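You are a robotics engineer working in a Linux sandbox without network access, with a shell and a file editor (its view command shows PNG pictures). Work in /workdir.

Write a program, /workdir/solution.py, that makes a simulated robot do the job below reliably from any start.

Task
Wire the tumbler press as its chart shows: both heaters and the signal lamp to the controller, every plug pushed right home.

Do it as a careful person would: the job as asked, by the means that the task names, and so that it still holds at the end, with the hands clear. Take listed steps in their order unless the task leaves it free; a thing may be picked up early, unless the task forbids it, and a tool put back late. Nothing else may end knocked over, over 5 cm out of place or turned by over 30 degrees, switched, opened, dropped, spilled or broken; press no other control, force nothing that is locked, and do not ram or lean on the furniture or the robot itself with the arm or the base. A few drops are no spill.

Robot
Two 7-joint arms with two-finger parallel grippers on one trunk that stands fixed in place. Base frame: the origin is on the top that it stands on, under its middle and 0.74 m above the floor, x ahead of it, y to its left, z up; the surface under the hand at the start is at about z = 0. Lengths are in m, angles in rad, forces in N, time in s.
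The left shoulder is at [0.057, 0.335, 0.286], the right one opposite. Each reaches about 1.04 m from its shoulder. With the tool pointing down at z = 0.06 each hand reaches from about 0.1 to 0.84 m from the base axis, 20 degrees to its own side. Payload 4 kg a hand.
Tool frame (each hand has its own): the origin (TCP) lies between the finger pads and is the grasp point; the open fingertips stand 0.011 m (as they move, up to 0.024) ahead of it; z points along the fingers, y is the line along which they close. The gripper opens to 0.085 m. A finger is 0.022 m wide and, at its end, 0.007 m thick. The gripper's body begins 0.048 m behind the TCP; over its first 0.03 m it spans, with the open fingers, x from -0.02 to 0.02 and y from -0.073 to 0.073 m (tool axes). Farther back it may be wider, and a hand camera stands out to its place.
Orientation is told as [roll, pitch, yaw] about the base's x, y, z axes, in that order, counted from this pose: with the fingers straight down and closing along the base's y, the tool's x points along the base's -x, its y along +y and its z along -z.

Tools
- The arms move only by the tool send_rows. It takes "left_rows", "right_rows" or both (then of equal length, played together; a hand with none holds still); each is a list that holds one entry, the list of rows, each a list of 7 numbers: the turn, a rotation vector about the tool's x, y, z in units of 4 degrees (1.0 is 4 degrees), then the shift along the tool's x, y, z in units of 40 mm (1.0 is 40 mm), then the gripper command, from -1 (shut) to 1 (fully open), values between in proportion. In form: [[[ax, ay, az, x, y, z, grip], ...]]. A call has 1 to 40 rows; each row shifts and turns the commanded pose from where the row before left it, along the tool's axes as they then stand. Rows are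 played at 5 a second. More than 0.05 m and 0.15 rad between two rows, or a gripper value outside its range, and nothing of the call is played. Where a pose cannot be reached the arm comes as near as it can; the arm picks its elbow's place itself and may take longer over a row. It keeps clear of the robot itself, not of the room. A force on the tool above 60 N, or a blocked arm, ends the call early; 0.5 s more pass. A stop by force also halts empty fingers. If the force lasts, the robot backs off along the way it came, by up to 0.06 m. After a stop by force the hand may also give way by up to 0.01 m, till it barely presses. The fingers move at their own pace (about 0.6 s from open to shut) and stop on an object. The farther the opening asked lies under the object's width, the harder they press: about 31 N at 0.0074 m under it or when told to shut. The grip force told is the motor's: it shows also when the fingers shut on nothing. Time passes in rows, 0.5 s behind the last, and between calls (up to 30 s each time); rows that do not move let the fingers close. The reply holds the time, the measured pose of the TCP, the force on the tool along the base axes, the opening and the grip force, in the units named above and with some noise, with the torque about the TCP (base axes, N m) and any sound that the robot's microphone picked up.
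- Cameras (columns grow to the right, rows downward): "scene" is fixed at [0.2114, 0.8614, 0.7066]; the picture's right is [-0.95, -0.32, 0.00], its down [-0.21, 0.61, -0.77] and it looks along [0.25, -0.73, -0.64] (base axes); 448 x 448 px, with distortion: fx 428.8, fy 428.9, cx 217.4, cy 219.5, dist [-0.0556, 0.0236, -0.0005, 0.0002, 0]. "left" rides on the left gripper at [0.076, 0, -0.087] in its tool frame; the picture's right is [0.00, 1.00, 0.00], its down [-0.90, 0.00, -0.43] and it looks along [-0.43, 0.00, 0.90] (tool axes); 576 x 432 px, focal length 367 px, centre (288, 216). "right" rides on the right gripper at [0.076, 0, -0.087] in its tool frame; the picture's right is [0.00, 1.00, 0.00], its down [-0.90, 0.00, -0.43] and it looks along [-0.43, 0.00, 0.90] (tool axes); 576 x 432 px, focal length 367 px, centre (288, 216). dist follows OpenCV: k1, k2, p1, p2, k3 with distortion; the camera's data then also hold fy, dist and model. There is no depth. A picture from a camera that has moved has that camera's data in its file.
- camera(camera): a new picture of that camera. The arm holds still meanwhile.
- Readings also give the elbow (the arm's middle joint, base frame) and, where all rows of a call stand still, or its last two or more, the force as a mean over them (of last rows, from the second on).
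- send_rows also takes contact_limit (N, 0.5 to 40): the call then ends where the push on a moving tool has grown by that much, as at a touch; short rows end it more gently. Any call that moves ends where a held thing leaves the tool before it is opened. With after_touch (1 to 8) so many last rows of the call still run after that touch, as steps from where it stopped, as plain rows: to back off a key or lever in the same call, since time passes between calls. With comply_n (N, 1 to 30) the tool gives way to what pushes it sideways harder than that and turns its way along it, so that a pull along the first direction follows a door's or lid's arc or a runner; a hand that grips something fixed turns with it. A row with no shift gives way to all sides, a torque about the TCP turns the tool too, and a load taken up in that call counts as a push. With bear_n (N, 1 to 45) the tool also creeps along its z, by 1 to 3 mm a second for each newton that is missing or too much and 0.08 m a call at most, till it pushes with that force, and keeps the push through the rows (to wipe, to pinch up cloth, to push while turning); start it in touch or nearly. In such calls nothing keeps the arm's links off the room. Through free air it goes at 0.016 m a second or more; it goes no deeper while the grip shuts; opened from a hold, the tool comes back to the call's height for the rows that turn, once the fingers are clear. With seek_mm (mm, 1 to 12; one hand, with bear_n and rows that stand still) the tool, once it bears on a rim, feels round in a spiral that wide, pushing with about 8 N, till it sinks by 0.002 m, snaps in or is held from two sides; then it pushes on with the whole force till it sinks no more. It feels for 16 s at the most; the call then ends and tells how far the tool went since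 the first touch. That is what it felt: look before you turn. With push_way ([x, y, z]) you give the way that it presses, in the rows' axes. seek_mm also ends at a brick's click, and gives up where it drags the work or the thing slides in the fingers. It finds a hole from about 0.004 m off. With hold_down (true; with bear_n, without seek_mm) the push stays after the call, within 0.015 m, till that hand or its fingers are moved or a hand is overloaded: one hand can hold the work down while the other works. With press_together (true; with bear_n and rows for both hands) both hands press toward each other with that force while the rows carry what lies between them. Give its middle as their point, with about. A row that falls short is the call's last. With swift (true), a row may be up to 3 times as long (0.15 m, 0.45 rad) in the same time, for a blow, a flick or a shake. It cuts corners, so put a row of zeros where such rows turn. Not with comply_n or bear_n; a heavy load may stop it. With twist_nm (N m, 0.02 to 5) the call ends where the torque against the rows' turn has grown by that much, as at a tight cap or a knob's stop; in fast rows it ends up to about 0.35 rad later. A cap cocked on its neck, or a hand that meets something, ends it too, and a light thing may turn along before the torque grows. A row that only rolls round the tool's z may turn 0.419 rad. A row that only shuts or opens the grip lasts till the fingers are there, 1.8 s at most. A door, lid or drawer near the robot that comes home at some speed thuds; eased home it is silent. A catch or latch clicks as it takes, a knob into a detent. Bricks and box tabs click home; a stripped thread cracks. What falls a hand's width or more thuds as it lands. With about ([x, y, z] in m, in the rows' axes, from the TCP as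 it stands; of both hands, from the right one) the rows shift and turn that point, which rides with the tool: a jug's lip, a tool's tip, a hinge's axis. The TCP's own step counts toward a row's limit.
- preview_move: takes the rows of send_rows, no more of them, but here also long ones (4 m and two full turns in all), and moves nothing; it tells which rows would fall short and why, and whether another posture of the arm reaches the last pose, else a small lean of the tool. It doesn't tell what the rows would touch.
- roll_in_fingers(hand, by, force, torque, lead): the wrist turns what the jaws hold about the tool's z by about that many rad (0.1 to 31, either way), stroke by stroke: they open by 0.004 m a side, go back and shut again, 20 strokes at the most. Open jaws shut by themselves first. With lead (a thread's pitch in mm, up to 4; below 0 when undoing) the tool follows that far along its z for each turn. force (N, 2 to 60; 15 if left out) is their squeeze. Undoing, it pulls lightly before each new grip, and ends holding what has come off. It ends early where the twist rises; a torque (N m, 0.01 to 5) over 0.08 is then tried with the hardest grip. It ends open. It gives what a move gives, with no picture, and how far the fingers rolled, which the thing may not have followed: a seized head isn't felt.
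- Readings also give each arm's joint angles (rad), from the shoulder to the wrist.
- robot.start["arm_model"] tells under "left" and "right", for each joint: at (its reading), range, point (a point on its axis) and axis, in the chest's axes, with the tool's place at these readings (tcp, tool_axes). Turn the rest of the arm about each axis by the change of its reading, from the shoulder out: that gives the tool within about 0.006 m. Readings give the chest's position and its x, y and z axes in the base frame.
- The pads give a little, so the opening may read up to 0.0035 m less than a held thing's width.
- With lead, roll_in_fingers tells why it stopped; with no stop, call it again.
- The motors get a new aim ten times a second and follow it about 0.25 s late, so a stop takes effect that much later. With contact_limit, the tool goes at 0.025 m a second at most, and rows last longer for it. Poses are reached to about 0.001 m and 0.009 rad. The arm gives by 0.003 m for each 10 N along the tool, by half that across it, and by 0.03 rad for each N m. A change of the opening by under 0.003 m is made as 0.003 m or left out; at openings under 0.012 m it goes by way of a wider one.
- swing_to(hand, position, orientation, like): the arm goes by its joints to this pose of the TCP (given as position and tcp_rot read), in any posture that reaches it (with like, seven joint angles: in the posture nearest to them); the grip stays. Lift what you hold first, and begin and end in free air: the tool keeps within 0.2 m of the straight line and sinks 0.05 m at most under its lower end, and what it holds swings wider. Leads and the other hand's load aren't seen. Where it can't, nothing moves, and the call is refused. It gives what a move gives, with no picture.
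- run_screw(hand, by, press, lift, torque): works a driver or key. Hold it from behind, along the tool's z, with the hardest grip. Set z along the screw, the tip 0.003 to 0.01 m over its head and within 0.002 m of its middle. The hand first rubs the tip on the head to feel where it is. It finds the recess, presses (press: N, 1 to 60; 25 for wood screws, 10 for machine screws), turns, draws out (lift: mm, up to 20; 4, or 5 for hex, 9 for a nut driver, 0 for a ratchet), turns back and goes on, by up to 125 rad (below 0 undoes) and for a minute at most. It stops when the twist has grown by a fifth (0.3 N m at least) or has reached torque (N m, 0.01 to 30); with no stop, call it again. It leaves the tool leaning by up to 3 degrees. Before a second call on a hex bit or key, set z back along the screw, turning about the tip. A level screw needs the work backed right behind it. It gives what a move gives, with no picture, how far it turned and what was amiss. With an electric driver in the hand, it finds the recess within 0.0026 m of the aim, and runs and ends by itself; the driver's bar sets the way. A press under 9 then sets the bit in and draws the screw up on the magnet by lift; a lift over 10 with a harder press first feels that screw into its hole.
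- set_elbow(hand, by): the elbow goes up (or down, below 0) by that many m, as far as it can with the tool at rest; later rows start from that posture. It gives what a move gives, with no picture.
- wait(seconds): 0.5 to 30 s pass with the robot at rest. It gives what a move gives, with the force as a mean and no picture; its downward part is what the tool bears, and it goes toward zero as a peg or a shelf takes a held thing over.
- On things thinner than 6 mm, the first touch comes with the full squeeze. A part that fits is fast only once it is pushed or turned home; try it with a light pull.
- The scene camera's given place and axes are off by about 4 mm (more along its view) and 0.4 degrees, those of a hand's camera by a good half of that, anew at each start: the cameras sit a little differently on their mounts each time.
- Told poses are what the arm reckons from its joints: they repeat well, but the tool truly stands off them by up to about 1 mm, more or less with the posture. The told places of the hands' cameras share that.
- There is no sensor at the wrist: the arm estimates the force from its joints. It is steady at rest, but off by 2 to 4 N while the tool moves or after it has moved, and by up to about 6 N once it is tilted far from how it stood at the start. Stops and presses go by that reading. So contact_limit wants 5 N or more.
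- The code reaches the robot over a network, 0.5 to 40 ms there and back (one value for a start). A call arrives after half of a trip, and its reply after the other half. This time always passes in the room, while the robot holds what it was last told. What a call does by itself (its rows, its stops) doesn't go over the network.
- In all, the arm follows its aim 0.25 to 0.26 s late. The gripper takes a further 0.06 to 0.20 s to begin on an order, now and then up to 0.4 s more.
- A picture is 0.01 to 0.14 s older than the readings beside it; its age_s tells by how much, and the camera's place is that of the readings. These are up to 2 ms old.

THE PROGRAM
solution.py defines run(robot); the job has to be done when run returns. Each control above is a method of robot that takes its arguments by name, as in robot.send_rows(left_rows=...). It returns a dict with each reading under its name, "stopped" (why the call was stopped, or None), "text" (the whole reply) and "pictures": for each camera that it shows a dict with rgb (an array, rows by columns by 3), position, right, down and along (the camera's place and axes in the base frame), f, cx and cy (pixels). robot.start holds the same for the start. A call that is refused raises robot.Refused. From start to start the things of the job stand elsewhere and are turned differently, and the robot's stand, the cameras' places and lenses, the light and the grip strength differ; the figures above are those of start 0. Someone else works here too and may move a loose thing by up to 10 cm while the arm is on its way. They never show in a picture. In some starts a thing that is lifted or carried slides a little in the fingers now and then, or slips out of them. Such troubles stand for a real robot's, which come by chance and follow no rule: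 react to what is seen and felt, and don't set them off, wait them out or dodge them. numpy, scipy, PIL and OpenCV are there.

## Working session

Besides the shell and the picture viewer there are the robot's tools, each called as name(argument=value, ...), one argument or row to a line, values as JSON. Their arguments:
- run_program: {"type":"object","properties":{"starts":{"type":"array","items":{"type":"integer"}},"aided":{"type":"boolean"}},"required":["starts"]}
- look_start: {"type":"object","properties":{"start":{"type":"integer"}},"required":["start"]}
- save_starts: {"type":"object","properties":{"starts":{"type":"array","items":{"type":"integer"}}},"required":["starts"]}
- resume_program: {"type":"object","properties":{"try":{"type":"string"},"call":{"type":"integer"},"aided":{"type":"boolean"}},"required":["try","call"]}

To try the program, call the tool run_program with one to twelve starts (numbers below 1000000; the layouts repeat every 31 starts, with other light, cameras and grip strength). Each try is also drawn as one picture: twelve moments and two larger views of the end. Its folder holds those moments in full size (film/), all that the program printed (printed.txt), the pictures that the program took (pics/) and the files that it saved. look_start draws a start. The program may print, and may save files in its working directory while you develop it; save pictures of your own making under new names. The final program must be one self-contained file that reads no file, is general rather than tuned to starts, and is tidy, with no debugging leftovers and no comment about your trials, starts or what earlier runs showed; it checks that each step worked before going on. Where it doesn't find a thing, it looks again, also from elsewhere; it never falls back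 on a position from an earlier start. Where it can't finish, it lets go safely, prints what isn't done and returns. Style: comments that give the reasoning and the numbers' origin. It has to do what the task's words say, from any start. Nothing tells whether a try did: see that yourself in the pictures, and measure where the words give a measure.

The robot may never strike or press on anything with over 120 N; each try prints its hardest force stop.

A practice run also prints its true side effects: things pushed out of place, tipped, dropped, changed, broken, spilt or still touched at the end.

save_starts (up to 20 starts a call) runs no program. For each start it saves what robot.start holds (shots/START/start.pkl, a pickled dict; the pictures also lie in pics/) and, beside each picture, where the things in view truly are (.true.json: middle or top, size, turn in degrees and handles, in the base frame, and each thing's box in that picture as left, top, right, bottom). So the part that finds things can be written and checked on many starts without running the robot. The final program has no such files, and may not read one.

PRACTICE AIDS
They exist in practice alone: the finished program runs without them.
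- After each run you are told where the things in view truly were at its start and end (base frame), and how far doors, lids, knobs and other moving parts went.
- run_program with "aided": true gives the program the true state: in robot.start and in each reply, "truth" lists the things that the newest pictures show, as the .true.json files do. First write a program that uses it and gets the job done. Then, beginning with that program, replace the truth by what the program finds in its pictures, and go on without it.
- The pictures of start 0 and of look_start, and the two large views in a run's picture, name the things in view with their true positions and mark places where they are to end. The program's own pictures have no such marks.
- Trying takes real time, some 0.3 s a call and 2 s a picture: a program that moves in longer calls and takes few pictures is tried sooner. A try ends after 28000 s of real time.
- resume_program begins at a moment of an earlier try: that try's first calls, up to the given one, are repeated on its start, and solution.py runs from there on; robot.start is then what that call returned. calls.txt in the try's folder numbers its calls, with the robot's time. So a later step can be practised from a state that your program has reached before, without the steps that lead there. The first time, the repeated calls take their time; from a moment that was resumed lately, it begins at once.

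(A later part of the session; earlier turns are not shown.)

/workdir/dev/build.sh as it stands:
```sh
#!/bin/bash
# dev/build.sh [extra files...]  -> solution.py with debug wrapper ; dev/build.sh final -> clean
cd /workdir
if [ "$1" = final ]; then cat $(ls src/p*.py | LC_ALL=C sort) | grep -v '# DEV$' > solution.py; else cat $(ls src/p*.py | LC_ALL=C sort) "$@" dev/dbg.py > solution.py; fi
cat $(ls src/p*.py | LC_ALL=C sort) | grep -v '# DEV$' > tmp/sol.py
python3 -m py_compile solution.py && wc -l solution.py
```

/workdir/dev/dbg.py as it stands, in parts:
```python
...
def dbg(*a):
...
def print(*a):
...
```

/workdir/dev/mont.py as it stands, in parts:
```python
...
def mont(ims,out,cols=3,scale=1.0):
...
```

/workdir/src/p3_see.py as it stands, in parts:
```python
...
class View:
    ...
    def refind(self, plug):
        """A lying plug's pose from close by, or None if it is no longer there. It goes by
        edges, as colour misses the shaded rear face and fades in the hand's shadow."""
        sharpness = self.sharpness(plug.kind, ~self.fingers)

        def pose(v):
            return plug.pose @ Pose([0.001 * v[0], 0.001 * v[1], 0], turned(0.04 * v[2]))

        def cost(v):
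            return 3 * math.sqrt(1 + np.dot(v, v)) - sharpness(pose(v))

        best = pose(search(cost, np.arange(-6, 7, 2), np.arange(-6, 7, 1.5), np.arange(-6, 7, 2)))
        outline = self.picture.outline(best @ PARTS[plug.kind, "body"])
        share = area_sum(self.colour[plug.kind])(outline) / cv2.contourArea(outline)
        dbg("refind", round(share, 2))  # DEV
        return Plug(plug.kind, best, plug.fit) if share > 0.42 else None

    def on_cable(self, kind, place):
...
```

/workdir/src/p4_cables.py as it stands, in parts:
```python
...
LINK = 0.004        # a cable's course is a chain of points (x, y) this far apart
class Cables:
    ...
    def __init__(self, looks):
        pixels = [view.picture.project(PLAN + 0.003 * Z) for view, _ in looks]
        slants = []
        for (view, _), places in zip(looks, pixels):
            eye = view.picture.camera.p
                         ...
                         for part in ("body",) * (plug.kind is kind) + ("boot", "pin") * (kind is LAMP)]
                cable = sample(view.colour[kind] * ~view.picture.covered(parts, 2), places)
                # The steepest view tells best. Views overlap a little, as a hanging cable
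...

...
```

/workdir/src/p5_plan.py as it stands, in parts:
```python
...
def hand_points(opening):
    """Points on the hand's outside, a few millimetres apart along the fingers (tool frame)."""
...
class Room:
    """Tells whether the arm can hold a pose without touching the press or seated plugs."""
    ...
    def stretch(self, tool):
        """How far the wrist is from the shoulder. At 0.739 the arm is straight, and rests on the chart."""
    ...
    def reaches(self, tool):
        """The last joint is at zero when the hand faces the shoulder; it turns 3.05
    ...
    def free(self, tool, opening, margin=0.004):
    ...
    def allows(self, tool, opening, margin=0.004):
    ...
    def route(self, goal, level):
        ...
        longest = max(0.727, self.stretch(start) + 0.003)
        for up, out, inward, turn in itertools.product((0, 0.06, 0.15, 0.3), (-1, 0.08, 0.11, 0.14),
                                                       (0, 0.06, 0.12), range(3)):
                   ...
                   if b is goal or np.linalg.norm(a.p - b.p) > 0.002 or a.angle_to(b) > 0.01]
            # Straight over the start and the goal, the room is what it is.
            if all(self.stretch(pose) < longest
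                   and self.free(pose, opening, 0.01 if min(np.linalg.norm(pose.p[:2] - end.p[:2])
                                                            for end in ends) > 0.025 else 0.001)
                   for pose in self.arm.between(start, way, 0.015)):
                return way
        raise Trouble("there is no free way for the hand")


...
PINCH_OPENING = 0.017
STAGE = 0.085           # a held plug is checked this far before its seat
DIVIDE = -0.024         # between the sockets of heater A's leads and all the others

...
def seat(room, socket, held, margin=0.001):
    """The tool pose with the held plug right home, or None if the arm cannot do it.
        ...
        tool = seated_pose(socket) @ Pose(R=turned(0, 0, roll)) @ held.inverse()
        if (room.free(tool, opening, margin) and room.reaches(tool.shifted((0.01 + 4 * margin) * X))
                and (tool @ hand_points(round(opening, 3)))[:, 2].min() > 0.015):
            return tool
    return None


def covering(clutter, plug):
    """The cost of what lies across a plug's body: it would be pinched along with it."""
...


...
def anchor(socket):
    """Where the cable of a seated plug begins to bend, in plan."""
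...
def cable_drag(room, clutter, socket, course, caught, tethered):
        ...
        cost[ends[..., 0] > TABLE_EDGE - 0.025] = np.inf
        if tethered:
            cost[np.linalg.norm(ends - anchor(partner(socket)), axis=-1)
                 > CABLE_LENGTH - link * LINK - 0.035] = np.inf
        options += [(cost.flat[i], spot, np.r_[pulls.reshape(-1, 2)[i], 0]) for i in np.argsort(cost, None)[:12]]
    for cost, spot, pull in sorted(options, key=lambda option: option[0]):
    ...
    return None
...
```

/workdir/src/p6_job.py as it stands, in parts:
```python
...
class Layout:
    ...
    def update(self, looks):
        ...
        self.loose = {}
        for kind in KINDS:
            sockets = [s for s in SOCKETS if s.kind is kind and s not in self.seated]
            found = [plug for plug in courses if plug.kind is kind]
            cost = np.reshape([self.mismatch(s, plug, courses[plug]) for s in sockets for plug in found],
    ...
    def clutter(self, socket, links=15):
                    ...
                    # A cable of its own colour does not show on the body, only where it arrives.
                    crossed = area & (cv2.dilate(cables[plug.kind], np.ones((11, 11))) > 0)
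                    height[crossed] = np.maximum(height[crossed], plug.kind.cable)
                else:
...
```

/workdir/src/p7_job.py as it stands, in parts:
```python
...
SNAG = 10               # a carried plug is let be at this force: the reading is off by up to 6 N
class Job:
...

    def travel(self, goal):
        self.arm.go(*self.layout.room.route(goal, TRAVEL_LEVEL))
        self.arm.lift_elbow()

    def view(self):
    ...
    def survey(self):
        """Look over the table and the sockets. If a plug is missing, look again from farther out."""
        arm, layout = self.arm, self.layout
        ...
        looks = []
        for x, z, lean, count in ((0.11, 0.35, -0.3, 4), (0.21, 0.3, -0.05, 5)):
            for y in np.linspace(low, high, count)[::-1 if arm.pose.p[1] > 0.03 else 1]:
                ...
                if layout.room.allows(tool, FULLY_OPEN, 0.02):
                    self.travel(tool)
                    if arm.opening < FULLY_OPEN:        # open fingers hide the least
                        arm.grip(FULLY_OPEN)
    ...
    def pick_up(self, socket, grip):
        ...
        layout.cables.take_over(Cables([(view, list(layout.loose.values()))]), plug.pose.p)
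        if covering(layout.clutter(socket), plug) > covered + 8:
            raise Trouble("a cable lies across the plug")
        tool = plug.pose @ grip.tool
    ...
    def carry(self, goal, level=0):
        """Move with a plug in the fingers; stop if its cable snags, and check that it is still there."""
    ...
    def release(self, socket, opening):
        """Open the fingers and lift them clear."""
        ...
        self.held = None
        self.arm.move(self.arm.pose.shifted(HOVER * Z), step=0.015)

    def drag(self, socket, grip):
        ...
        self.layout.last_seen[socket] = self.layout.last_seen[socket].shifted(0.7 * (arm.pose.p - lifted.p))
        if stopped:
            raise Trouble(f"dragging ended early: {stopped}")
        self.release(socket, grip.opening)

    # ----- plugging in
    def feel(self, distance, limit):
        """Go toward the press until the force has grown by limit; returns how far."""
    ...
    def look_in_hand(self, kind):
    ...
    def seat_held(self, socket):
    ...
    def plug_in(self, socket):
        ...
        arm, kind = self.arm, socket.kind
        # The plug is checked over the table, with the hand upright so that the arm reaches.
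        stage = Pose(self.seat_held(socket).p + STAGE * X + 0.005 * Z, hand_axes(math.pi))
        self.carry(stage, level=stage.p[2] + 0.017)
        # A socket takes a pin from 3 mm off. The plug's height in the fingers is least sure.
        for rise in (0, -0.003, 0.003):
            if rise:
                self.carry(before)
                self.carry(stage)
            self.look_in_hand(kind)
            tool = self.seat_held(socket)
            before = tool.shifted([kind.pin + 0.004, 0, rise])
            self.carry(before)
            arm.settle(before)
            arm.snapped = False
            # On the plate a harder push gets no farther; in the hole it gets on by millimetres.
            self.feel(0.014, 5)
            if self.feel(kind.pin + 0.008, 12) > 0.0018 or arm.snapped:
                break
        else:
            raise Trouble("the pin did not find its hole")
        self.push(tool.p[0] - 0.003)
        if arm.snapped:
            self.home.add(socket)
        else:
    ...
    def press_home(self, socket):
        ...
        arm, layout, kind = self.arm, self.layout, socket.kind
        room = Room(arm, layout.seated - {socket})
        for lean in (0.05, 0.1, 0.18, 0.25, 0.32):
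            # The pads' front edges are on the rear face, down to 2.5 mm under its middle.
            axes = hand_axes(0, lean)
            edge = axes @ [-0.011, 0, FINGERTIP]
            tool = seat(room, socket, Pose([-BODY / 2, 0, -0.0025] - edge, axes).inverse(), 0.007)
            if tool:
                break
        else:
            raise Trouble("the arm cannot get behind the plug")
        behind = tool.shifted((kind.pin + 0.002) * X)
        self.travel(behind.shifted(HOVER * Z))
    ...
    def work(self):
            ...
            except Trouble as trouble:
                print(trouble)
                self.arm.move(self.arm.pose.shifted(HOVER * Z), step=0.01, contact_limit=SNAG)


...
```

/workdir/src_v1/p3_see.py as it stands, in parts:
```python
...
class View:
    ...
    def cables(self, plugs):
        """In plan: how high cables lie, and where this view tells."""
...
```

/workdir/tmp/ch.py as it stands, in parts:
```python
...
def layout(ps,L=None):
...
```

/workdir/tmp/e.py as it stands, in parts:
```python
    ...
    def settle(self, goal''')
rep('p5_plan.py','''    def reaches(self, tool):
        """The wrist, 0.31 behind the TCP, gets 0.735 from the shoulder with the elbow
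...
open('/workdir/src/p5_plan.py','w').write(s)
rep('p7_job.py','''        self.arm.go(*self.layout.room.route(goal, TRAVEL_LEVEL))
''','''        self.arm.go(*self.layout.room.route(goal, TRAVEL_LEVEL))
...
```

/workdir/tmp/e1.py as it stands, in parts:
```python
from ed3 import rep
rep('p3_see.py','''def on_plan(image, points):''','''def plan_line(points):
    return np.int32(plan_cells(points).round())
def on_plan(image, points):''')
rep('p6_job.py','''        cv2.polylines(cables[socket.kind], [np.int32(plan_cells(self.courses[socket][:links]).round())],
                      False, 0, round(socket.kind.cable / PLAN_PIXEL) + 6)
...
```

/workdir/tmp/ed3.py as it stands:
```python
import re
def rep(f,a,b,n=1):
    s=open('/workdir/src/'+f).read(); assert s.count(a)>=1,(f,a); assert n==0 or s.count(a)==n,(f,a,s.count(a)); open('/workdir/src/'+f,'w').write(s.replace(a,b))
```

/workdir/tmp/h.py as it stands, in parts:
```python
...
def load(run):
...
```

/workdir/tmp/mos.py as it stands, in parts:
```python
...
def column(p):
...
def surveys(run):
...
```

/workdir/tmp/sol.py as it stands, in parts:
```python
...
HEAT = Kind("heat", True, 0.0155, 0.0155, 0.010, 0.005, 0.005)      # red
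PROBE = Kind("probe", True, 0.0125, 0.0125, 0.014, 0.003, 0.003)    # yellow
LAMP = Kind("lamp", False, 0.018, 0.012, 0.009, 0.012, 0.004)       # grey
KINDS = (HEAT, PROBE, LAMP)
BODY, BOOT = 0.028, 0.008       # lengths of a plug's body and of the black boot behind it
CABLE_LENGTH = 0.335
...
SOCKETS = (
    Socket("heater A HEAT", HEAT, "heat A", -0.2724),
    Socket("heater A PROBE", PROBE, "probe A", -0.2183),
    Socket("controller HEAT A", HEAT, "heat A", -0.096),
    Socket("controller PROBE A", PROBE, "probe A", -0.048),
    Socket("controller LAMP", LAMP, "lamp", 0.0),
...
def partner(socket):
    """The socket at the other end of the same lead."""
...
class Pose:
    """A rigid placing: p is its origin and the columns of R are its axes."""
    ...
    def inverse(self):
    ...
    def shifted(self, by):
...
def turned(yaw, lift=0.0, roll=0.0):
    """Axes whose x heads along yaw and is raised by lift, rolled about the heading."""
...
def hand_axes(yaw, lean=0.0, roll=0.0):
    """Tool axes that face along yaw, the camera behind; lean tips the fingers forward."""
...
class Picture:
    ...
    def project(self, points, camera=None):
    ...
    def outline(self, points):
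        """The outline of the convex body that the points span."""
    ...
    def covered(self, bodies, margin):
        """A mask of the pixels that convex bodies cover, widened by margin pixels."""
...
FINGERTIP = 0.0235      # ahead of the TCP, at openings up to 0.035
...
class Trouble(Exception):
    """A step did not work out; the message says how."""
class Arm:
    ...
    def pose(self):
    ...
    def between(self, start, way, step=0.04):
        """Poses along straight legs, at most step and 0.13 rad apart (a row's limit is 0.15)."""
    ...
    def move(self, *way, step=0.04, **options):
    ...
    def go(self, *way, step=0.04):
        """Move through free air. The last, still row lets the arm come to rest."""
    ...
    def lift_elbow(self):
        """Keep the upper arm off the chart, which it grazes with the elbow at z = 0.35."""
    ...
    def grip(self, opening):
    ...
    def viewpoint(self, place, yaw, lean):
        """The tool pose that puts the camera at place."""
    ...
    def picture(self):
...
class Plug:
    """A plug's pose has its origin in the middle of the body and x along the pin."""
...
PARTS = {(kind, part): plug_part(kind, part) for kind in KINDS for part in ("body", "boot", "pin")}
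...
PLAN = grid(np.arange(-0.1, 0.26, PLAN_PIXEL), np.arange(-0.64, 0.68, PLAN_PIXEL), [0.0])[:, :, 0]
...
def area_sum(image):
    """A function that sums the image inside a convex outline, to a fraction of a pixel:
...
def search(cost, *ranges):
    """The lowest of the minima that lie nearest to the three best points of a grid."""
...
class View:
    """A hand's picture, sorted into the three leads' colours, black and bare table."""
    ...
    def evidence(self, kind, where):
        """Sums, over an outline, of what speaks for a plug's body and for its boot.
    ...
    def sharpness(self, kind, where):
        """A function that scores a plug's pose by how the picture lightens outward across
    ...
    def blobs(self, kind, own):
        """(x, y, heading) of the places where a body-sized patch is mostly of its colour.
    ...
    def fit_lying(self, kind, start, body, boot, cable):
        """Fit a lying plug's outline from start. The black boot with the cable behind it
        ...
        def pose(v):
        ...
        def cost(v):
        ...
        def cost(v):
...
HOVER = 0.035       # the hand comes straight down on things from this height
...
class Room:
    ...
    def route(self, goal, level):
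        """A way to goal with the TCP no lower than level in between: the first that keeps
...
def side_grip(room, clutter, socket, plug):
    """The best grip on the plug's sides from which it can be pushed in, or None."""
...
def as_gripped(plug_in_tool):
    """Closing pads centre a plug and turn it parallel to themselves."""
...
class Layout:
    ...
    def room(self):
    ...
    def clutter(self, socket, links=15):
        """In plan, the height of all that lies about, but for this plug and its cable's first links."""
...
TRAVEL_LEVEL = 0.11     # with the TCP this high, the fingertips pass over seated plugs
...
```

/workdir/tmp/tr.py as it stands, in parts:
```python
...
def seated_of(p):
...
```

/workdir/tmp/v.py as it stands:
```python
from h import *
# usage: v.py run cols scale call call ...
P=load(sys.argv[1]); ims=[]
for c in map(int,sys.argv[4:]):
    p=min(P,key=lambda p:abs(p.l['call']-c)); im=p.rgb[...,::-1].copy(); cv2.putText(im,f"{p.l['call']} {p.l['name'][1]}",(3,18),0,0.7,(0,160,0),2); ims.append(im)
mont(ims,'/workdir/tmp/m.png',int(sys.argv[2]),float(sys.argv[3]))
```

View /workdir/tmp/m.png

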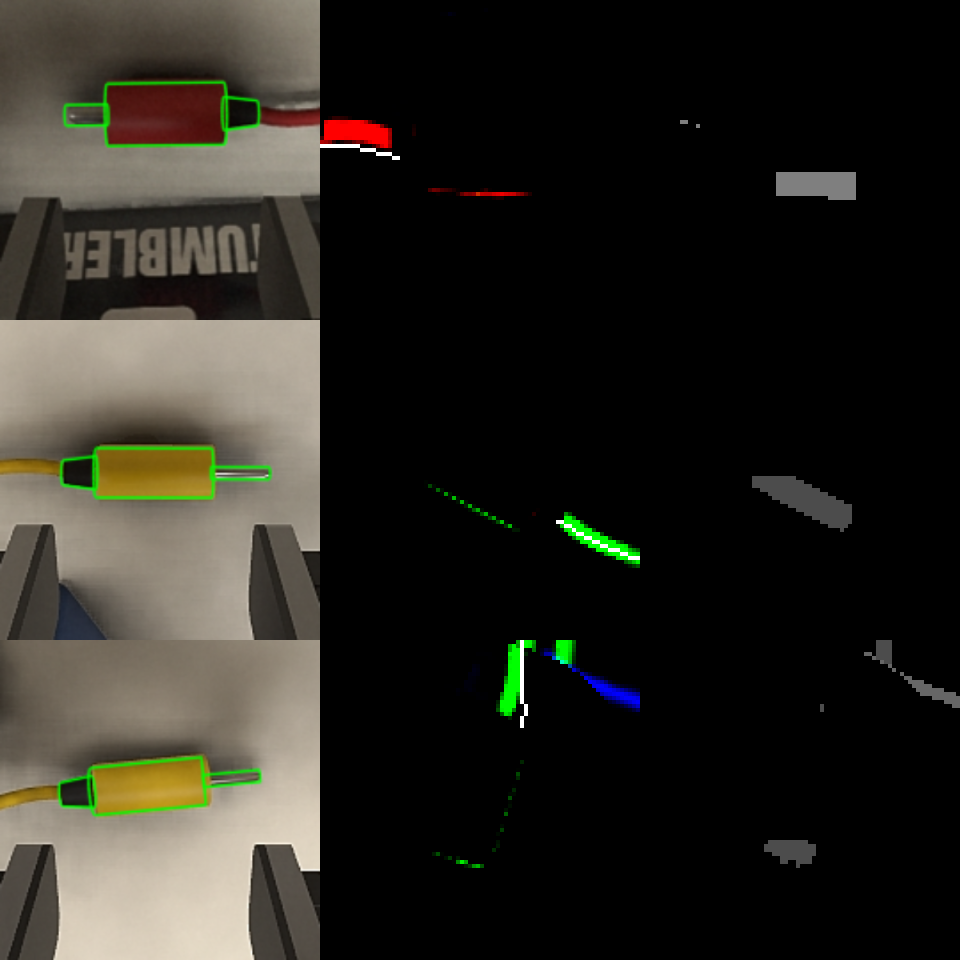

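```bash
cd /workdir/tmp; cat > e2.py <<'E'
from ed3 import rep
rep('p4_cables.py','''            for kind in KINDS:
                # Pins and boots pass for grey, so all plugs are left out of the grey map.
''','''            margin = round(0.0024 * view.picture.focal[0] / view.picture.camera.p[2])
            for kind in KINDS:
                # Pins and boots pass for grey, so all plugs are left out of the grey map.
''')
rep('p4_cables.py','~view.picture.covered(parts, 2)','~view.picture.covered(parts, margin)')
rep('p6_job.py','''                    crossed = area & (cv2.dilate(cables[plug.kind], np.ones((11, 11))) > 0)
''','''                    solid = cv2.erode(cables[plug.kind], np.ones((2, 2)))
                    crossed = area & (cv2.dilate(solid, np.ones((13, 13))) > 0)
''')
# drag: keep slack
rep('p5_plan.py','''        if tethered:
            cost[np.linalg.norm(ends - anchor(partner(socket)), axis=-1)
                 > CABLE_LENGTH - link * LINK - 0.035] = np.inf
''','''        if tethered:        # the bends at the seated plug and round the finger take up 70 mm
            cost[np.linalg.norm(ends - anchor(partner(socket)), axis=-1)
                 > CABLE_LENGTH - link * LINK - 0.07] = np.inf
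''')
rep('p7_job.py','''        if stopped:
            raise Trouble(f"dragging ended early: {stopped}")
        self.release(socket, grip.opening)
''','''        # The cable may have folded round a finger, and would clasp it: back out of the fold.
        back = -0.012 * grip.pull / np.linalg.norm(grip.pull)
        arm.move(arm.pose.shifted(back), contact_limit=SNAG)
        arm.grip(grip.opening)
        arm.move(arm.pose.shifted(back), contact_limit=SNAG)
        if stopped:
            raise Trouble(f"dragging ended early: {stopped}")
        self.release(socket, grip.opening)
''')
E
python3 e2.py; cd ..; dev/build.sh; cd tmp; python3 cov2.py 025_start22 025_start25 025_start24 | tail -20
```

```text
1737 solution.py
025_start22 73 controller HEAT A 0.0 0.0
025_start24 86 lamp SIGNAL 0.0 0.0
025_start24 255 lamp SIGNAL 0.0 0.0
025_start24 269 lamp SIGNAL 0.0 0.0
025_start24 283 lamp SIGNAL 0.0 0.0
025_start24 377 controller LAMP 0.0 0.0
025_start24 538 lamp SIGNAL 0.0 0.0
025_start24 589 lamp SIGNAL 0.0 0.0
025_start25 359 heater A PROBE 0.0 0.0
025_start25 439 heater A PROBE 0.0 0.0
025_start25 453 heater A PROBE 0.0 0.0
025_start25 467 heater A PROBE 0.0 0.0
025_start25 481 heater A PROBE 0.0 0.0
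```

```bash
cd /workdir/tmp; cat > e3.py <<'E'
from ed3 import rep
rep('p5_plan.py','''            # Straight over the start and the goal, the room is what it is.
            if all(self.stretch(pose) < longest
                   and self.free(pose, opening, 0.01 if min(np.linalg.norm(pose.p[:2] - end.p[:2])
                                                            for end in ends) > 0.025 else 0.001)
                   for pose in self.arm.between(start, way, 0.015)):
                return way
''','''            if all(self.stretch(pose) < longest and self.free(pose, opening, margin(pose))
                   for pose in self.arm.between(start, way, 0.015)):
                return way
''')
rep('p5_plan.py','''        for up, out, inward, turn in itertools.product(''','''
        def margin(pose):
            """Straight over the start and the goal, the room is what it is."""
            away = min(np.linalg.norm((pose.p - end.p)[:2]) for end in (start, goal))
            return np.interp(away, (0.02, 0.05), (0.0005, 0.01))

        for up, out, inward, turn in itertools.product(''')
rep('p5_plan.py','''        if (room.free(tool, opening, margin) and room.reaches(tool.shifted((0.01 + 4 * margin) * X))
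                and (tool @ hand_points(round(opening, 3)))[:, 2].min() > 0.015):
            return tool
    return None
''','''        if (room.free(tool, opening, margin) and room.allows(tool.shifted(0.02 * X), opening, margin + 0.002)
                and room.reaches(tool.shifted((0.01 + 4 * margin) * X))
                and (tool @ hand_points(round(opening, 3)))[:, 2].min() > 0.015):
            return tool
    return None


def stage(room, tool):
    """Where a plug is checked before it goes to its seat: over the table, with the hand
    upright so that the arm reaches, and clear of the other arm's column."""
    for inward in (0, 0.02, 0.04, 0.06):
        pose = Pose(tool.p + [0.085, -math.copysign(inward, tool.p[1]), 0.005], hand_axes(math.pi))
        if room.allows(pose, 0.02, 0.015):
            break
    return pose
''')
rep('p5_plan.py','''STAGE = 0.085           # a held plug is checked this far before its seat
''','')
rep('p7_job.py','''        # The plug is checked over the table, with the hand upright so that the arm reaches.
        stage = Pose(self.seat_held(socket).p + STAGE * X + 0.005 * Z, hand_axes(math.pi))
        self.carry(stage, level=stage.p[2] + 0.017)
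        # A socket takes a pin from 3 mm off. The plug's height in the fingers is least sure.
        for rise in (0, -0.003, 0.003):
            if rise:
                self.carry(before)
                self.carry(stage)
            self.look_in_hand(kind)
''','''        check = stage(self.layout.room, self.seat_held(socket))
        self.carry(check, level=check.p[2] + 0.017)
        # A socket takes a pin from 3 mm off. The plug's height in the fingers is least sure.
        for rise in (0, -0.003, 0.003):
            self.look_in_hand(kind)
''')
rep('p7_job.py','''                break
        else:
            raise Trouble("the pin did not find its hole")
''','''                break
            self.carry(before)
            self.carry(check)
        else:
            raise Trouble("the pin did not find its hole")
''')
rep('p7_job.py','''        if covering(layout.clutter(socket), plug) > covered + 8:
''','''        if layout.tries[socket, grip.by] == 1 and covering(layout.clutter(socket), plug) > covered + 8:
''')
# press_home planning as a function
rep('p7_job.py','''        room = Room(arm, layout.seated - {socket})
        for lean in (0.05, 0.1, 0.18, 0.25, 0.32):
            # The pads' front edges are on the rear face, down to 2.5 mm under its middle.
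            axes = hand_axes(0, lean)
            edge = axes @ [-0.011, 0, FINGERTIP]
            tool = seat(room, socket, Pose([-BODY / 2, 0, -0.0025] - edge, axes).inverse(), 0.007)
            if tool:
                break
        else:
            raise Trouble("the arm cannot get behind the plug")
''','''        tool = rear_push(Room(arm, layout.seated - {socket}), socket)
        if tool is None:
            raise Trouble("the arm cannot get behind the plug")
''')
rep('p5_plan.py','''def covering(clutter, plug):''','''def rear_push(room, socket):
    """The tool pose with the pads' front edges on the rear face of a plug that is right home,
    down to 2.5 mm under its middle; or None."""
    for margin, lean in itertools.product((0.007, 0.003), (0.05, 0.1, 0.18, 0.25, 0.32)):
        axes = hand_axes(0, lean)
        edge = axes @ [-0.011, 0, FINGERTIP]
        tool = seat(room, socket, Pose([-BODY / 2, 0, -0.0025] - edge, axes).inverse(), margin)
        if tool:
            return tool
    return None


def covering(clutter, plug):''')
E
python3 e3.py; cd ..; dev/build.sh; cd tmp; cat > frames.py <<'E'
import pickle,glob,numpy as np,math
F={}
for f in sorted(glob.glob('/workdir/runs/0[12]*/log.pkl')):
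    n=int(f.split('start')[1].split('/')[0].split('_')[0])
    try: L=pickle.load(open(f,'rb')); l=L[-1]; F[n]=(l['frame'],l['side'])
    except Exception as e: pass
pickle.dump(F,open('frames.pkl','wb'))
for n in sorted(F): print(n,F[n][0][0][:2].round(3),round(math.degrees(math.atan2(F[n][0][1][1,0],F[n][0][1][0,0]))),F[n][1],end=' | ')
E
python3 frames.py
```

```text
1753 solution.py
0 [ 0.403 -0.056] 45 right | 1 [ 0.403 -0.127] 45 right | 2 [ 0.474 -0.127] 45 right | 3 [ 0.403 -0.128] 45 right | 4 [ 0.403 -0.056] 45 right | 5 [ 0.404 -0.126] 45 right | 6 [ 0.403 -0.127] 45 right | 7 [ 0.403 -0.056] 45 right | 8 [ 0.438 -0.091] 45 right | 9 [ 0.404 -0.127] 45 right | 10 [ 0.403 -0.127] 45 right | 11 [0.297 0.021] -45 left | 12 [0.368 0.092] -45 left | 13 [ 0.403 -0.128] 45 right | 14 [0.368 0.021] -45 left | 15 [ 0.404 -0.127] 45 right | 16 [ 0.474 -0.127] 45 right | 17 [ 0.474 -0.127] 45 right | 18 [0.368 0.092] -45 left | 19 [ 0.474 -0.127] 45 right | 20 [ 0.473 -0.127] 45 right | 21 [ 0.474 -0.127] 45 right | 22 [ 0.332 -0.056] 45 right | 23 [ 0.474 -0.127] 45 right | 24 [ 0.403 -0.127] 45 right | 25 [ 0.403 -0.128] 45 right | 26 [ 0.403 -0.127] 45 right | 27 [ 0.403 -0.127] 45 right | 28 [ 0.439 -0.163] 45 right | 29 [ 0.475 -0.127] 45 right | 30 [ 0.403 -0.127] 45 right | 47 [ 0.474 -0.128] 45 right | 
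```

```bash
cd /workdir/tmp; cat > plantest.py <<'E'
from h import *
F=pickle.load(open('frames.pkl','rb')); rng=np.random.default_rng(0)
class A(Arm):
    pose=property(lambda s:s._p)
    def read(s,n): return s.opening
empty=np.zeros(PLAN.shape[:2]); fails=Counter()
for n in (0,1,2,8,11,12,14,22,28):
    a=A(None,F[n][1],{}); a.frame=Pose(*F[n][0])
    for s in SOCKETS:
        room=Room(a,set(SOCKETS)-{s}); ok=0; tot=0
        def rt(name,p,g,lv,op):
            a._p=p; a.opening=op
            try: room.route(g,lv); return 1
            except Trouble: fails[n,s.name,name]+=1; return 0
        look=a.viewpoint((0.11,0.15*np.sign(s.y),0.35),math.pi,-0.3)
        for k in range(12):
            pl=Plug(s.kind,Pose([rng.uniform(0.03,0.22),s.y+rng.uniform(-0.16,0.16),s.kind.height/2],turned(rng.uniform(-math.pi,math.pi))))
            g=side_grip(room,empty,s,pl); tot+=1
            if not g: continue
            ok+=1; t=pl.pose@g.tool; rt('to',look,t.shifted(HOVER*Z),TRAVEL_LEVEL,g.opening)
            held=as_gripped(g.tool.inverse()).shifted([rng.normal()*0.0005,0,rng.normal()*0.0005]); st=seat(room,s,held)
            if st is None: fails[n,s.name,'seat']+=1; continue
            c=stage(room,st); rt('stage',t,c,c.p[2]+0.017,s.kind.width); b=st.shifted([s.kind.pin+0.004,0,0]); rt('before',c,b,0,s.kind.width); rt('back',b,c,0,s.kind.width); rt('out',st,b,0,s.kind.width)
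            rt('up',st.shifted(HOVER*Z),look,TRAVEL_LEVEL,g.opening)
        if ok<4: print(n,s.name,'grips',ok,tot)
        t=rear_push(room,s)
        if t is None: fails[n,s.name,'rear']+=1
        else:
            room=Room(a,set(SOCKETS)); rt('rear to',look,t.shifted([s.kind.pin+0.002,0,HOVER]),TRAVEL_LEVEL,0.03); rt('rear up',t.shifted(HOVER*Z),look,TRAVEL_LEVEL,0.03)
print(fails)
E
time python3 plantest.py
```

```text
22 heater B PROBE grips 2 12
Counter()
real	0m22.547s
user	0m22.646s
sys	0m0.060s
```

```bash
cd /workdir/tmp; cat > e4.py <<'E'
from ed3 import rep
rep('p7_job.py','''    def travel(self, goal):
        self.arm.go(*self.layout.room.route(goal, TRAVEL_LEVEL))
        self.arm.lift_elbow()
''','''    def travel(self, goal, wary=False):
        """Move with empty fingers; warily if a cable that they have let go may still cling to them."""
        arm, way = self.arm, self.layout.room.route(goal, TRAVEL_LEVEL)
        if wary and arm.move(*way, step=0.02, contact_limit=SNAG):
            raise Trouble("the hand has caught on something")
        arm.go(*way[-1 if wary else 0:])
        arm.lift_elbow()

    def give_way(self):
        """Yield to what holds the hand, and rise, so that a caught cable slides off the fingertips."""
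        arm = self.arm
        raised = arm.pose.shifted(HOVER * Z)
        yielding = raised.shifted(0.04 * arm.force * [1, 1, 0] / max(np.linalg.norm(arm.force), SNAG))
        arm.move(yielding if self.layout.room.free(yielding, arm.opening, 0.01) else raised,
                 step=0.01, contact_limit=SNAG)
''')
rep('p7_job.py','''                    self.travel(tool)
                    if arm.opening''','''                    self.travel(tool, wary=not looks)
                    if arm.opening''')
rep('p7_job.py','''                print(trouble)
                self.arm.move(self.arm.pose.shifted(HOVER * Z), step=0.01, contact_limit=SNAG)
''','''                print(trouble)
                self.give_way()
''')
rep('p7_job.py','''        self.arm.move(self.arm.pose.shifted(HOVER * Z), step=0.015)
''','''        self.arm.move(self.arm.pose.shifted(HOVER * Z), step=0.015, contact_limit=SNAG)
''')
E
python3 e4.py; cd ..; dev/build.sh; dev/d 025_start28 230 | awk -F'[][ ]' '$2>=350 && $2<=412'| head -40; dev/d 025_start47 230 | awk -F'[][ ]' '$2>=146 && $2<=250'| grep -v "^.*plugs\|options" | head -30; cd tmp;  python3 v.py 025_start47 3 0.8 149 167 195 209 229 ; cp m.png m47.png; python3 ch.py 025_start21:0:1:5:6:9:10 025_start22:0 025_start26:1 | cut -c1-200
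```

```text
1765 solution.py
[350 t578] plugs hA-(54,-344,-134|0.94) pA-(96,-340,-115|0.88) 
[350 t578] options pA-S0/9.3 hA-S1/9.8
[350 t578] ===== pA- sides 0.0
[353 t586] refind 0.92
[353 t586] hover [0.0966 -0.3409 0.0063] -114 0.88 ('prob', ([0.0959, -0.3417, 0.007]), -115, 90) angles [-1.9954 0.1 -0.]
[355 t589] down [0.0923 -0.2513 0.1192] [-0.6393 1.7667 2.9]
[356 t590] width 0.0129 23.0
[358 t598] in hand [-0.3 -0. 0.1] 137
[358 t598] staged [0.099 -0.2147 0.0489] ('prob', ([0.0993, -0.2137, 0.049]), -179, 85)
[360 t605] feel 5 went 11.7 True [-1. 0.4]
[361 t606] feel 12 went 1.4 True [0.3 0.3]
[364 t611] in hand [-0.1 0.1 -0.] 135
[364 t611] staged [0.0976 -0.2154 0.0494] ('prob', ([0.0978, -0.2137, 0.049]), -179, 85)
[370 t620] feel 5 went 3.5 True [-0. 0.8]
[371 t622] feel 12 went 0.4 True [0.2 0.7]
[374 t626] in hand [0. 0. 0.] 137
[374 t626] staged [0.0985 -0.2147 0.048] ('prob', ([0.0986, -0.213 , 0.048]), -179, 85)
[377 t633] feel 5 went 4.4 True [0.1 0.5]
[378 t634] feel 12 went 0.4 True [0.3 0.3]
[378 t634] PRINT heater A PROBE: the pin did not find its hole
[380 t637] landing [0.07 -0.2218 0.0062] -179
[393 t657] plugs hA-(54,-345,-134|0.95) pA-(70,-224,-177|0.94) 
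[393 t657] options pA-S2/9.0 hA-S1/9.8
[393 t657] ===== pA- sides 2.5
[396 t666] refind 0.91
[396 t666] hover [0.0701 -0.224 0.0063] -177 0.94 ('prob', ([0.0675, -0.2229, 0.006]), -177, 90) angles [-3.0919 0.1 0.]
[398 t668] down [-0.1571 -0.0959 0.1192] [0.1388 1.5559 4.6]
[399 t670] width 0.0129 22.8
[401 t675] in hand [0.2 0.2 -0.1] 138
[401 t675] staged [0.0983 -0.2143 0.0487] ('prob', ([0.0986, -0.213 , 0.049]), -177, 85)
[406 t683] feel 5 went 10.7 True [-0.7 0.]
[407 t685] feel 12 went 2.8 True [0.4 0.4]
[412 t690] push 7.5:4 7.1:7 6.9:12 2.7:10! 2.5:15 [14.6 -2.5 -0.4] [-215.4 64.5]
[146 t242] ===== lp- cable 4.7
[151 t253] down [0.041 0.5833 3.3] [-4.8825 1.7581 5.]
[152 t255] pinch [0.1897 -0.0436 0.0235] [0. 0.1 0.] 0.0014
[164 t278] ===== lp- sides 0.0
[167 t286] refind 0.93
[167 t286] PRINT controller LAMP: a cable lies across the plug
[178 t302] ===== lp- sides 2.5
[181 t310] refind 0.92
[181 t310] PRINT controller LAMP: a cable lies across the plug
[192 t327] ===== lp- ends 5.0
[195 t334] refind 0.4
[195 t334] PRINT controller LAMP: the plug is not where it was seen
[206 t351] ===== lp- cable 7.1
[213 t363] down [0.3846 0.5502 3.4] [-3.7525 2.4675 3.8]
[214 t365] pinch [0.2078 0.0486 0.0235] [-0.0124 0.038 0.] 0.0025
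[226 t385] ===== lp- ends 7.5
[229 t393] refind 0.61
[229 t393] hover [0.1819 0.0326 0.006] -123 0.97 ('lamp', ([0.1809, 0.0324, 0.006]), -124, 90) angles [-3.7159 0.1 0.]
[233 t397] down [-0.0667 0.3547 1.056] [-1.4879 1.482 3.4]
[234 t399] width 0.0281 43.5
[234 t399] landing [0.182 0.0292 0.006] -123
[247 t420] ===== hB+ tips 3.0
[250 t428] refind 0.92
[250 t428] hover [0.1422 0.332 0.0077] 100 0.98 ('heat', ([0.1421, 0.3336, 0.008]), 100, 90) angles [-4.533 0.1 0.]
025_start21:0:1:5:6:9:10 options hA+E5/5.4 lp+S0/7.2 pA+C5/8.6 pA+E6/9.4 lp-C5/11.3 hA-S0/12.6 pA-S1/14.2 hB+S0/14.8 pB+S1/15.6 pA+S11/19.4 lp-S0/22.1 hB-S0/26.9 pB-S1/28.0
025_start21:0:1:5:6:9:10 options hB-S0/3.0 lp+S0/7.0 lp-S0/7.2 hA+S0/7.3 lp-C5/11.3 pB-S1/11.6 hA-S0/14.4 hB+S0/14.8 pA+S2/15.2 pB+S1/15.8 pA-C13/20.8
025_start21:0:1:5:6:9:10 options hA+T3/5.2 hA+C4/6.6 hA+E5/7.2 lp+T4/7.9 lp+C5/9.4 lp+E6/9.9 hB+C4/12.2 pB+C5/12.5 hB+E6/13.7 pB+E6/13.9 hA-S1/19.1 pA-C13/20.8 hB+S15/22.7 pA+S2/23.3 pB+S15/27.9
025_start21:0:1:5:6:9:10 options hA+T3/5.1 hA+C5/6.9 hA+E5/7.1 lp+T4/7.7 lp+C6/9.4 pA+C6/9.4 pA+E6/9.4 lp+E6/9.7 hB+C4/12.2 pB+C5/12.4 hB+E6/13.7 pB+E6/13.8 hA-S0/19.8 pA-C13/20.7 hB+S15/22.7 pB+S15/2
025_start21:0:1:5:6:9:10 options lp+S1/5.4 pA+S2/5.4 hA+C5/6.8 hA+S0/7.2 hB+C4/12.2 pB+C5/12.4 hB+E6/13.7 pB+E6/13.8 pA-C11/19.4 hB+S15/22.7 pB+S15/27.8
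025_start21:0:1:5:6:9:10 options hA+S0/2.2 lp+S1/5.4 hA+C5/6.8 pA-S1/9.7 hB+C4/12.2 pB+C5/12.4 hB+E6/13.7 pB+E6/13.8 hB+S15/22.7 pB+S15/27.8
025_start22:0 options hB-S0/2.7 hA+E5/5.7 pA+C5/6.4 hA+C6/7.2 lp-C5/7.5 pA+S0/7.6 hA-S0/8.2 pA-S0/11.0 pB-S1/11.3 lp-S0/12.9 pB+S1/13.2 lp+S1/17.3 hB+C14/21.7
025_start26:1 options hB-C5/5.6 hB-E5/5.6 hA+C5/6.1 hA+E6/6.8 hA-S0/8.7 lp-C5/9.2 hB+S1/9.3 pA-S0/11.6 lp+S0/11.7 pB+S0/12.4 lp-S0/14.4 pB-S0/17.9
```

View /workdir/tmp/m.png

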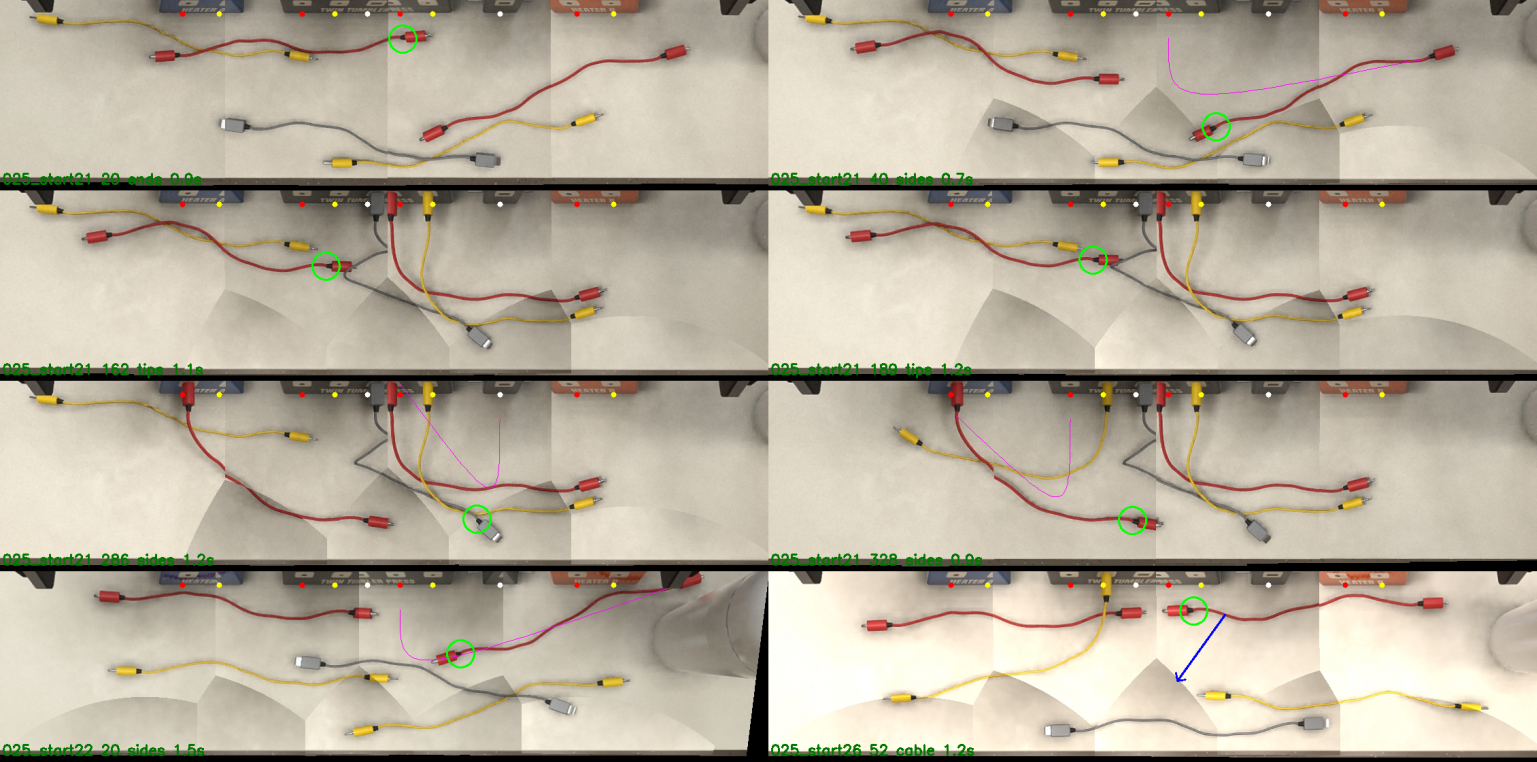

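View /workdir/tmp/m47.png

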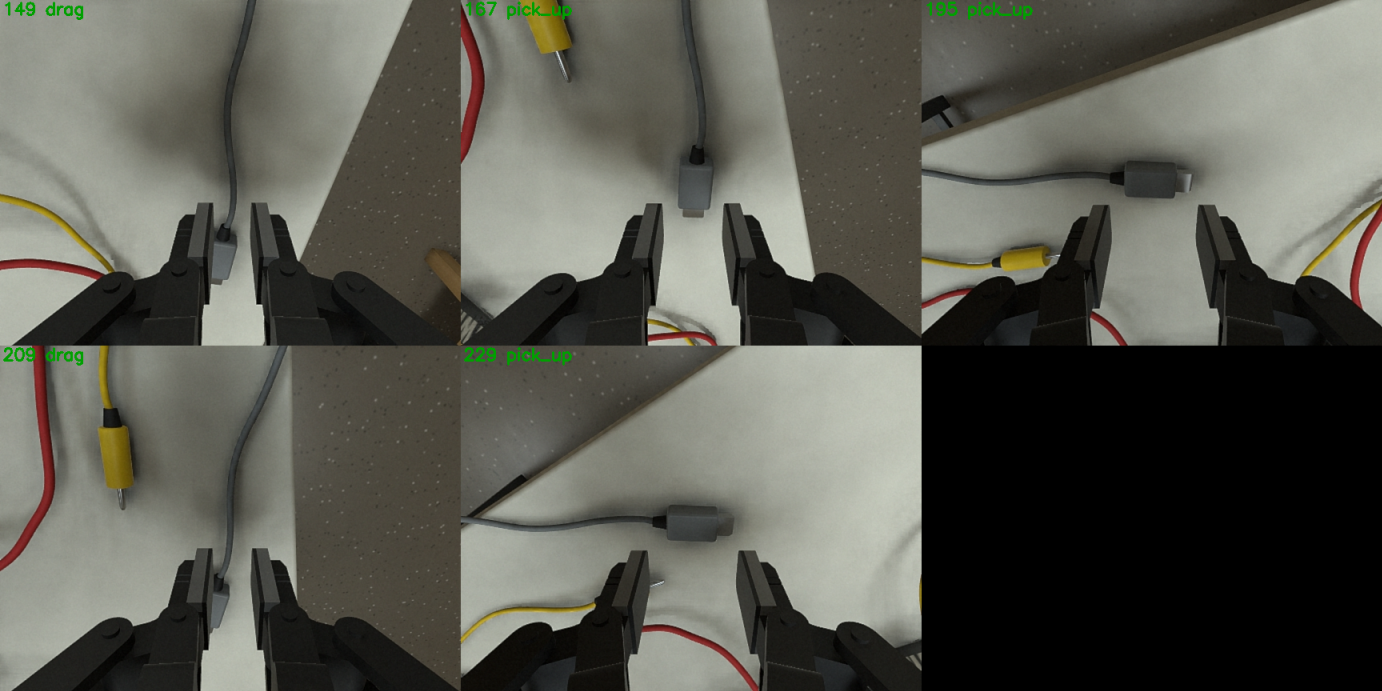

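```bash
cd /workdir/tmp; python3 - <<'E'
import glob,re,numpy as np
R=[]
for f in sorted(glob.glob('/workdir/runs/02[05]*/dbg.txt')):
    L=open(f).read().split('\n'); cur=''
    for i,l in enumerate(L):
        if '=====' in l: cur=l.split()[3]
        m=re.search(r'feel 5 went (\S+)',l)
        if m:
            m2=re.search(r'feel 12 went (\S+)',L[i+1]); 
            if m2: R.append((cur[0],float(m.group(1)),float(m2.group(1)),'push' in L[i+2],f[14:26],l[:5]))
for k in 'hpl':
    a=np.array([r[1:3] for r in R if r[0]==k and r[3]]); print(k,len(a),'first',np.sort(a[:,0])[[0,1,2,-3,-2,-1]],'second',np.sort(a[:,1])[:6],'total',np.sort(a.sum(1))[:5].round(1))
print([r for r in R if not r[3]])
E
cat > rf.py <<'E'
from ch import *
import os
rng=np.random.default_rng(0); out=[]
for d in sorted(glob.glob('/workdir/runs/025*'))[:12]:
    r=os.path.basename(d); P=load(r)
    for p in [p for p in P if p.l['name'][1]=='pick_up'][::2]:
        tip=p.tool@(FINGERTIP*Z); t=min(p.l['truth'],key=lambda t:np.linalg.norm((t[1]-tip)[:2])); k={'heat':HEAT,'prob':PROBE,'lamp':LAMP}[t[0]]
        R=turned(math.radians(t[2])); pose=Pose([*(t[1]-R[:,0]*(k.pin-BOOT)/2)[:2],k.height/2],R)
        v=View(p,column(p),seated_of(p)); sh=v.sharpness(k,~v.fingers)
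        def best(pose):
            ps=lambda v:pose@Pose([0.001*v[0],0.001*v[1],0],turned(0.04*v[2]))
            b=ps(search(lambda v:3*math.sqrt(1+np.dot(v,v))-sh(ps(v)),np.arange(-6,7,2),np.arange(-6,7,1.5),np.arange(-6,7,2)))
            o=p.outline(b@PARTS[k,'body']); return round(sh(b)),round(area_sum(v.colour[k])(o)/cv2.contourArea(o),2)
        a=rng.uniform(0,6.28); out.append((k.name,*best(pose),*best(pose.shifted(rng.uniform(0.014,0.03)*np.array([math.cos(a),math.sin(a),0])))))
for k in KINDS:
    a=np.array([o[1:] for o in out if o[0]==k.name]); print(k.name,len(a),'sharp',np.sort(a[:,0])[:6],np.median(a[:,0]),'share',np.sort(a[:,1])[:4],'| off: sharp',np.sort(a[:,2])[-6:],'share',np.sort(a[:,3])[-6:])
E
time python3 rf.py
```

```text
h 96 first [4.3 4.5 4.5 7.9 8.1 8.7] second [2.  2.1 2.2 2.3 2.3 2.3] total [8.6 8.6 8.6 8.7 9. ]
p 94 first [ 4.8  4.8  5.2 10.1 10.2 10.7] second [2.7 2.8 3.6 4.4 4.5 4.8] total [12.6 12.6 12.6 12.7 12.7]
l 47 first [2.9 3.6 3.7 6.2 6.2 6.6] second [2.1 2.3 2.3 2.6 2.7 2.8] total [6.4 7.1 7.1 7.3 7.3]
[('p', 5.7, 0.9, False, '020_start11/', '[263 '), ('p', 4.7, 0.4, False, '020_start13/', '[385 '), ('p', 5.4, 0.5, False, '020_start16/', '[40 t'), ('p', 5.1, 0.2, False, '025_start28/', '[62 t'), ('p', 11.7, 1.4, False, '025_start28/', '[360 '), ('p', 3.5, 0.4, False, '025_start28/', '[370 '), ('p', 4.4, 0.4, False, '025_start28/', '[377 '), ('h', 8.1, 1.6, False, '025_start30/', '[71 t')]
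heat 26 sharp [118. 130. 141. 144. 147. 148.] 162.5 share [0.89 0.89 0.89 0.9 ] | off: sharp [49. 59. 62. 83. 84. 90.] share [0.36 0.39 0.51 0.58 0.68 0.74]
probe 39 sharp [125. 131. 132. 137. 141. 142.] 165.0 share [0.87 0.88 0.88 0.89] | off: sharp [ 75.  75.  96. 101. 109. 162.] share [0.51 0.52 0.59 0.64 0.74 0.92]
lamp 24 sharp [ 79.  92.  97. 103. 107. 111.] 127.5 share [0.4  0.63 0.73 0.75] | off: sharp [36. 40. 40. 44. 67. 91.] share [0.3  0.31 0.38 0.44 0.74 0.84]
real	0m36.531s
user	0m36.320s
sys	0m0.353s
```

```bash
cd /workdir/tmp; cat > ms.py <<'E'
from ch import *
ims=[]
for r,i,k,at in (('025_start21',1,PROBE,(0.02,-0.47)),('025_start26',1,LAMP,(0.185,-0.12)),('025_start22',0,HEAT,(-0.01,0.48))):
    ps=surveys(r)[i]; t=min(sum([p.l['truth'] for p in ps],[]),key=lambda t:np.linalg.norm(t[1][:2]-at)); print(r,t)
    for p in ps:
        u=p.project(t[1])
        if not(10<u[0]<566 and 10<u[1]<422): continue
        v=View(p,column(p),seated_of(p)); own=v.colour[k]*v.open
        body,boot=v.evidence(k,v.open); cable=cv2.dilate(own,np.ones((5,5)))
        bl=[b for b in v.blobs(k,own) if np.linalg.norm(b[:2]-t[1][:2])<0.03]
        print(' ',p.l['call'],u.round(),[max(round(v.fit_lying(k,b+[0,0,tn],body,boot,cable).fit,2) for tn in(0,math.pi)) for b in bl])
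        im=np.hstack([cv2.getRectSubPix(a,(90,90),tuple(map(float,u))) for a in (p.rgb[...,::-1].copy(),g8(v.colour[k]*0.7+0.3*v.open))]); ims.append(im)
mont(ims,'/workdir/tmp/m.png',4,2)
E
python3 ms.py
```

```text
025_start21 ('prob', array([ 0.0096, -0.4717,  0.007 ]), -98, 90)
  40 [433. 267.] []
025_start26 ('lamp', array([ 0.2129, -0.1117,  0.006 ]), -89, 90)
  52 [42. 44.] [np.float64(-0.04)]
  54 [312.  45.] [np.float64(0.2)]
  64 [482.  60.] [np.float64(1.02)]
  66 [237.  60.] [np.float64(0.98)]
025_start22 ('heat', array([-0.0039,  0.4712,  0.008 ]), 108, 90)
  20 [117. 281.] []
  36 [117. 303.] []
```

View /workdir/tmp/m.png

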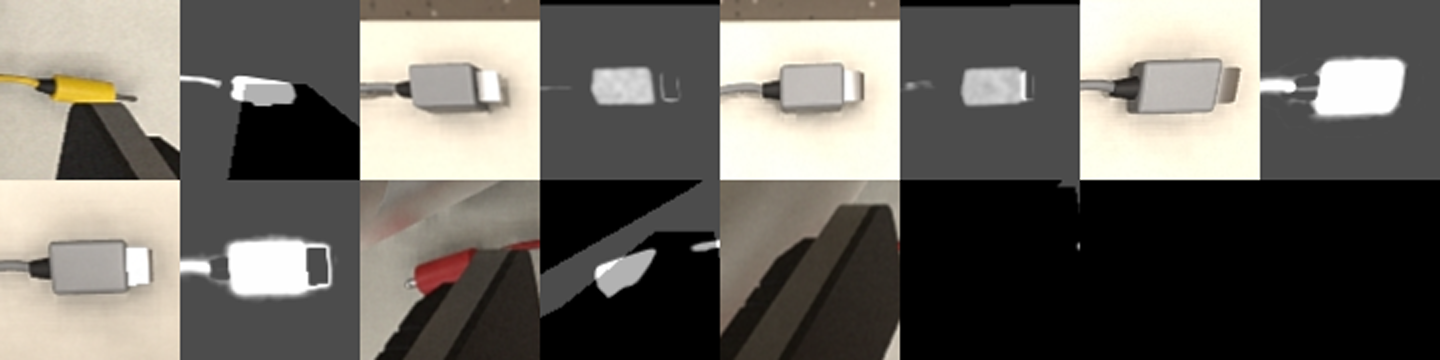

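```bash
cd /workdir/tmp; cat > e5.py <<'E'
from ed3 import rep
rep('p7_job.py','''((0.11, 0.35, -0.3, 4), (0.21, 0.3, -0.05, 5)):''','''((0.11, 0.35, -0.3, 4), (0.05, 0.39, -0.35, 2), (0.21, 0.3, -0.05, 5)):''')
rep('p7_job.py','''        """Look over the table and the sockets. If a plug is missing, look again from farther out."""''',
'''        """Look over the table and the sockets. If a plug is missing, look again: beside the
        press's ends, which the fingers hide at first, and then from farther out."""''')
rep('p7_job.py','''            self.feel(0.014, 5)
            if self.feel(kind.pin + 0.008, 12) > 0.0018 or arm.snapped:
''','''            first, second = self.feel(0.014, 5), self.feel(kind.pin + 0.008, 12)
            if second > 0.0018 or first + second > 0.008 or arm.snapped:
''')
rep('p7_job.py','''            # On the plate a harder push gets no farther; in the hole it gets on by millimetres.
''','''            # The plate, 4 mm away, stops a harder push as well; in the hole it gets on by millimetres.
''')
rep('p3_see.py','''        dbg("refind", round(share, 2))  # DEV
        return Plug(plug.kind, best, plug.fit) if share > 0.42 else None
''','''        dbg("refind", round(share, 2), round(sharpness(best)))  # DEV
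        # A true fit scores 100 to 160 for its edges, and at least half of it has the colour.
        return Plug(plug.kind, best, plug.fit) if sharpness(best) + 100 * share > 135 else None
''')
E
python3 e5.py; cd ..; dev/build.sh
```

```text
1767 solution.py
```

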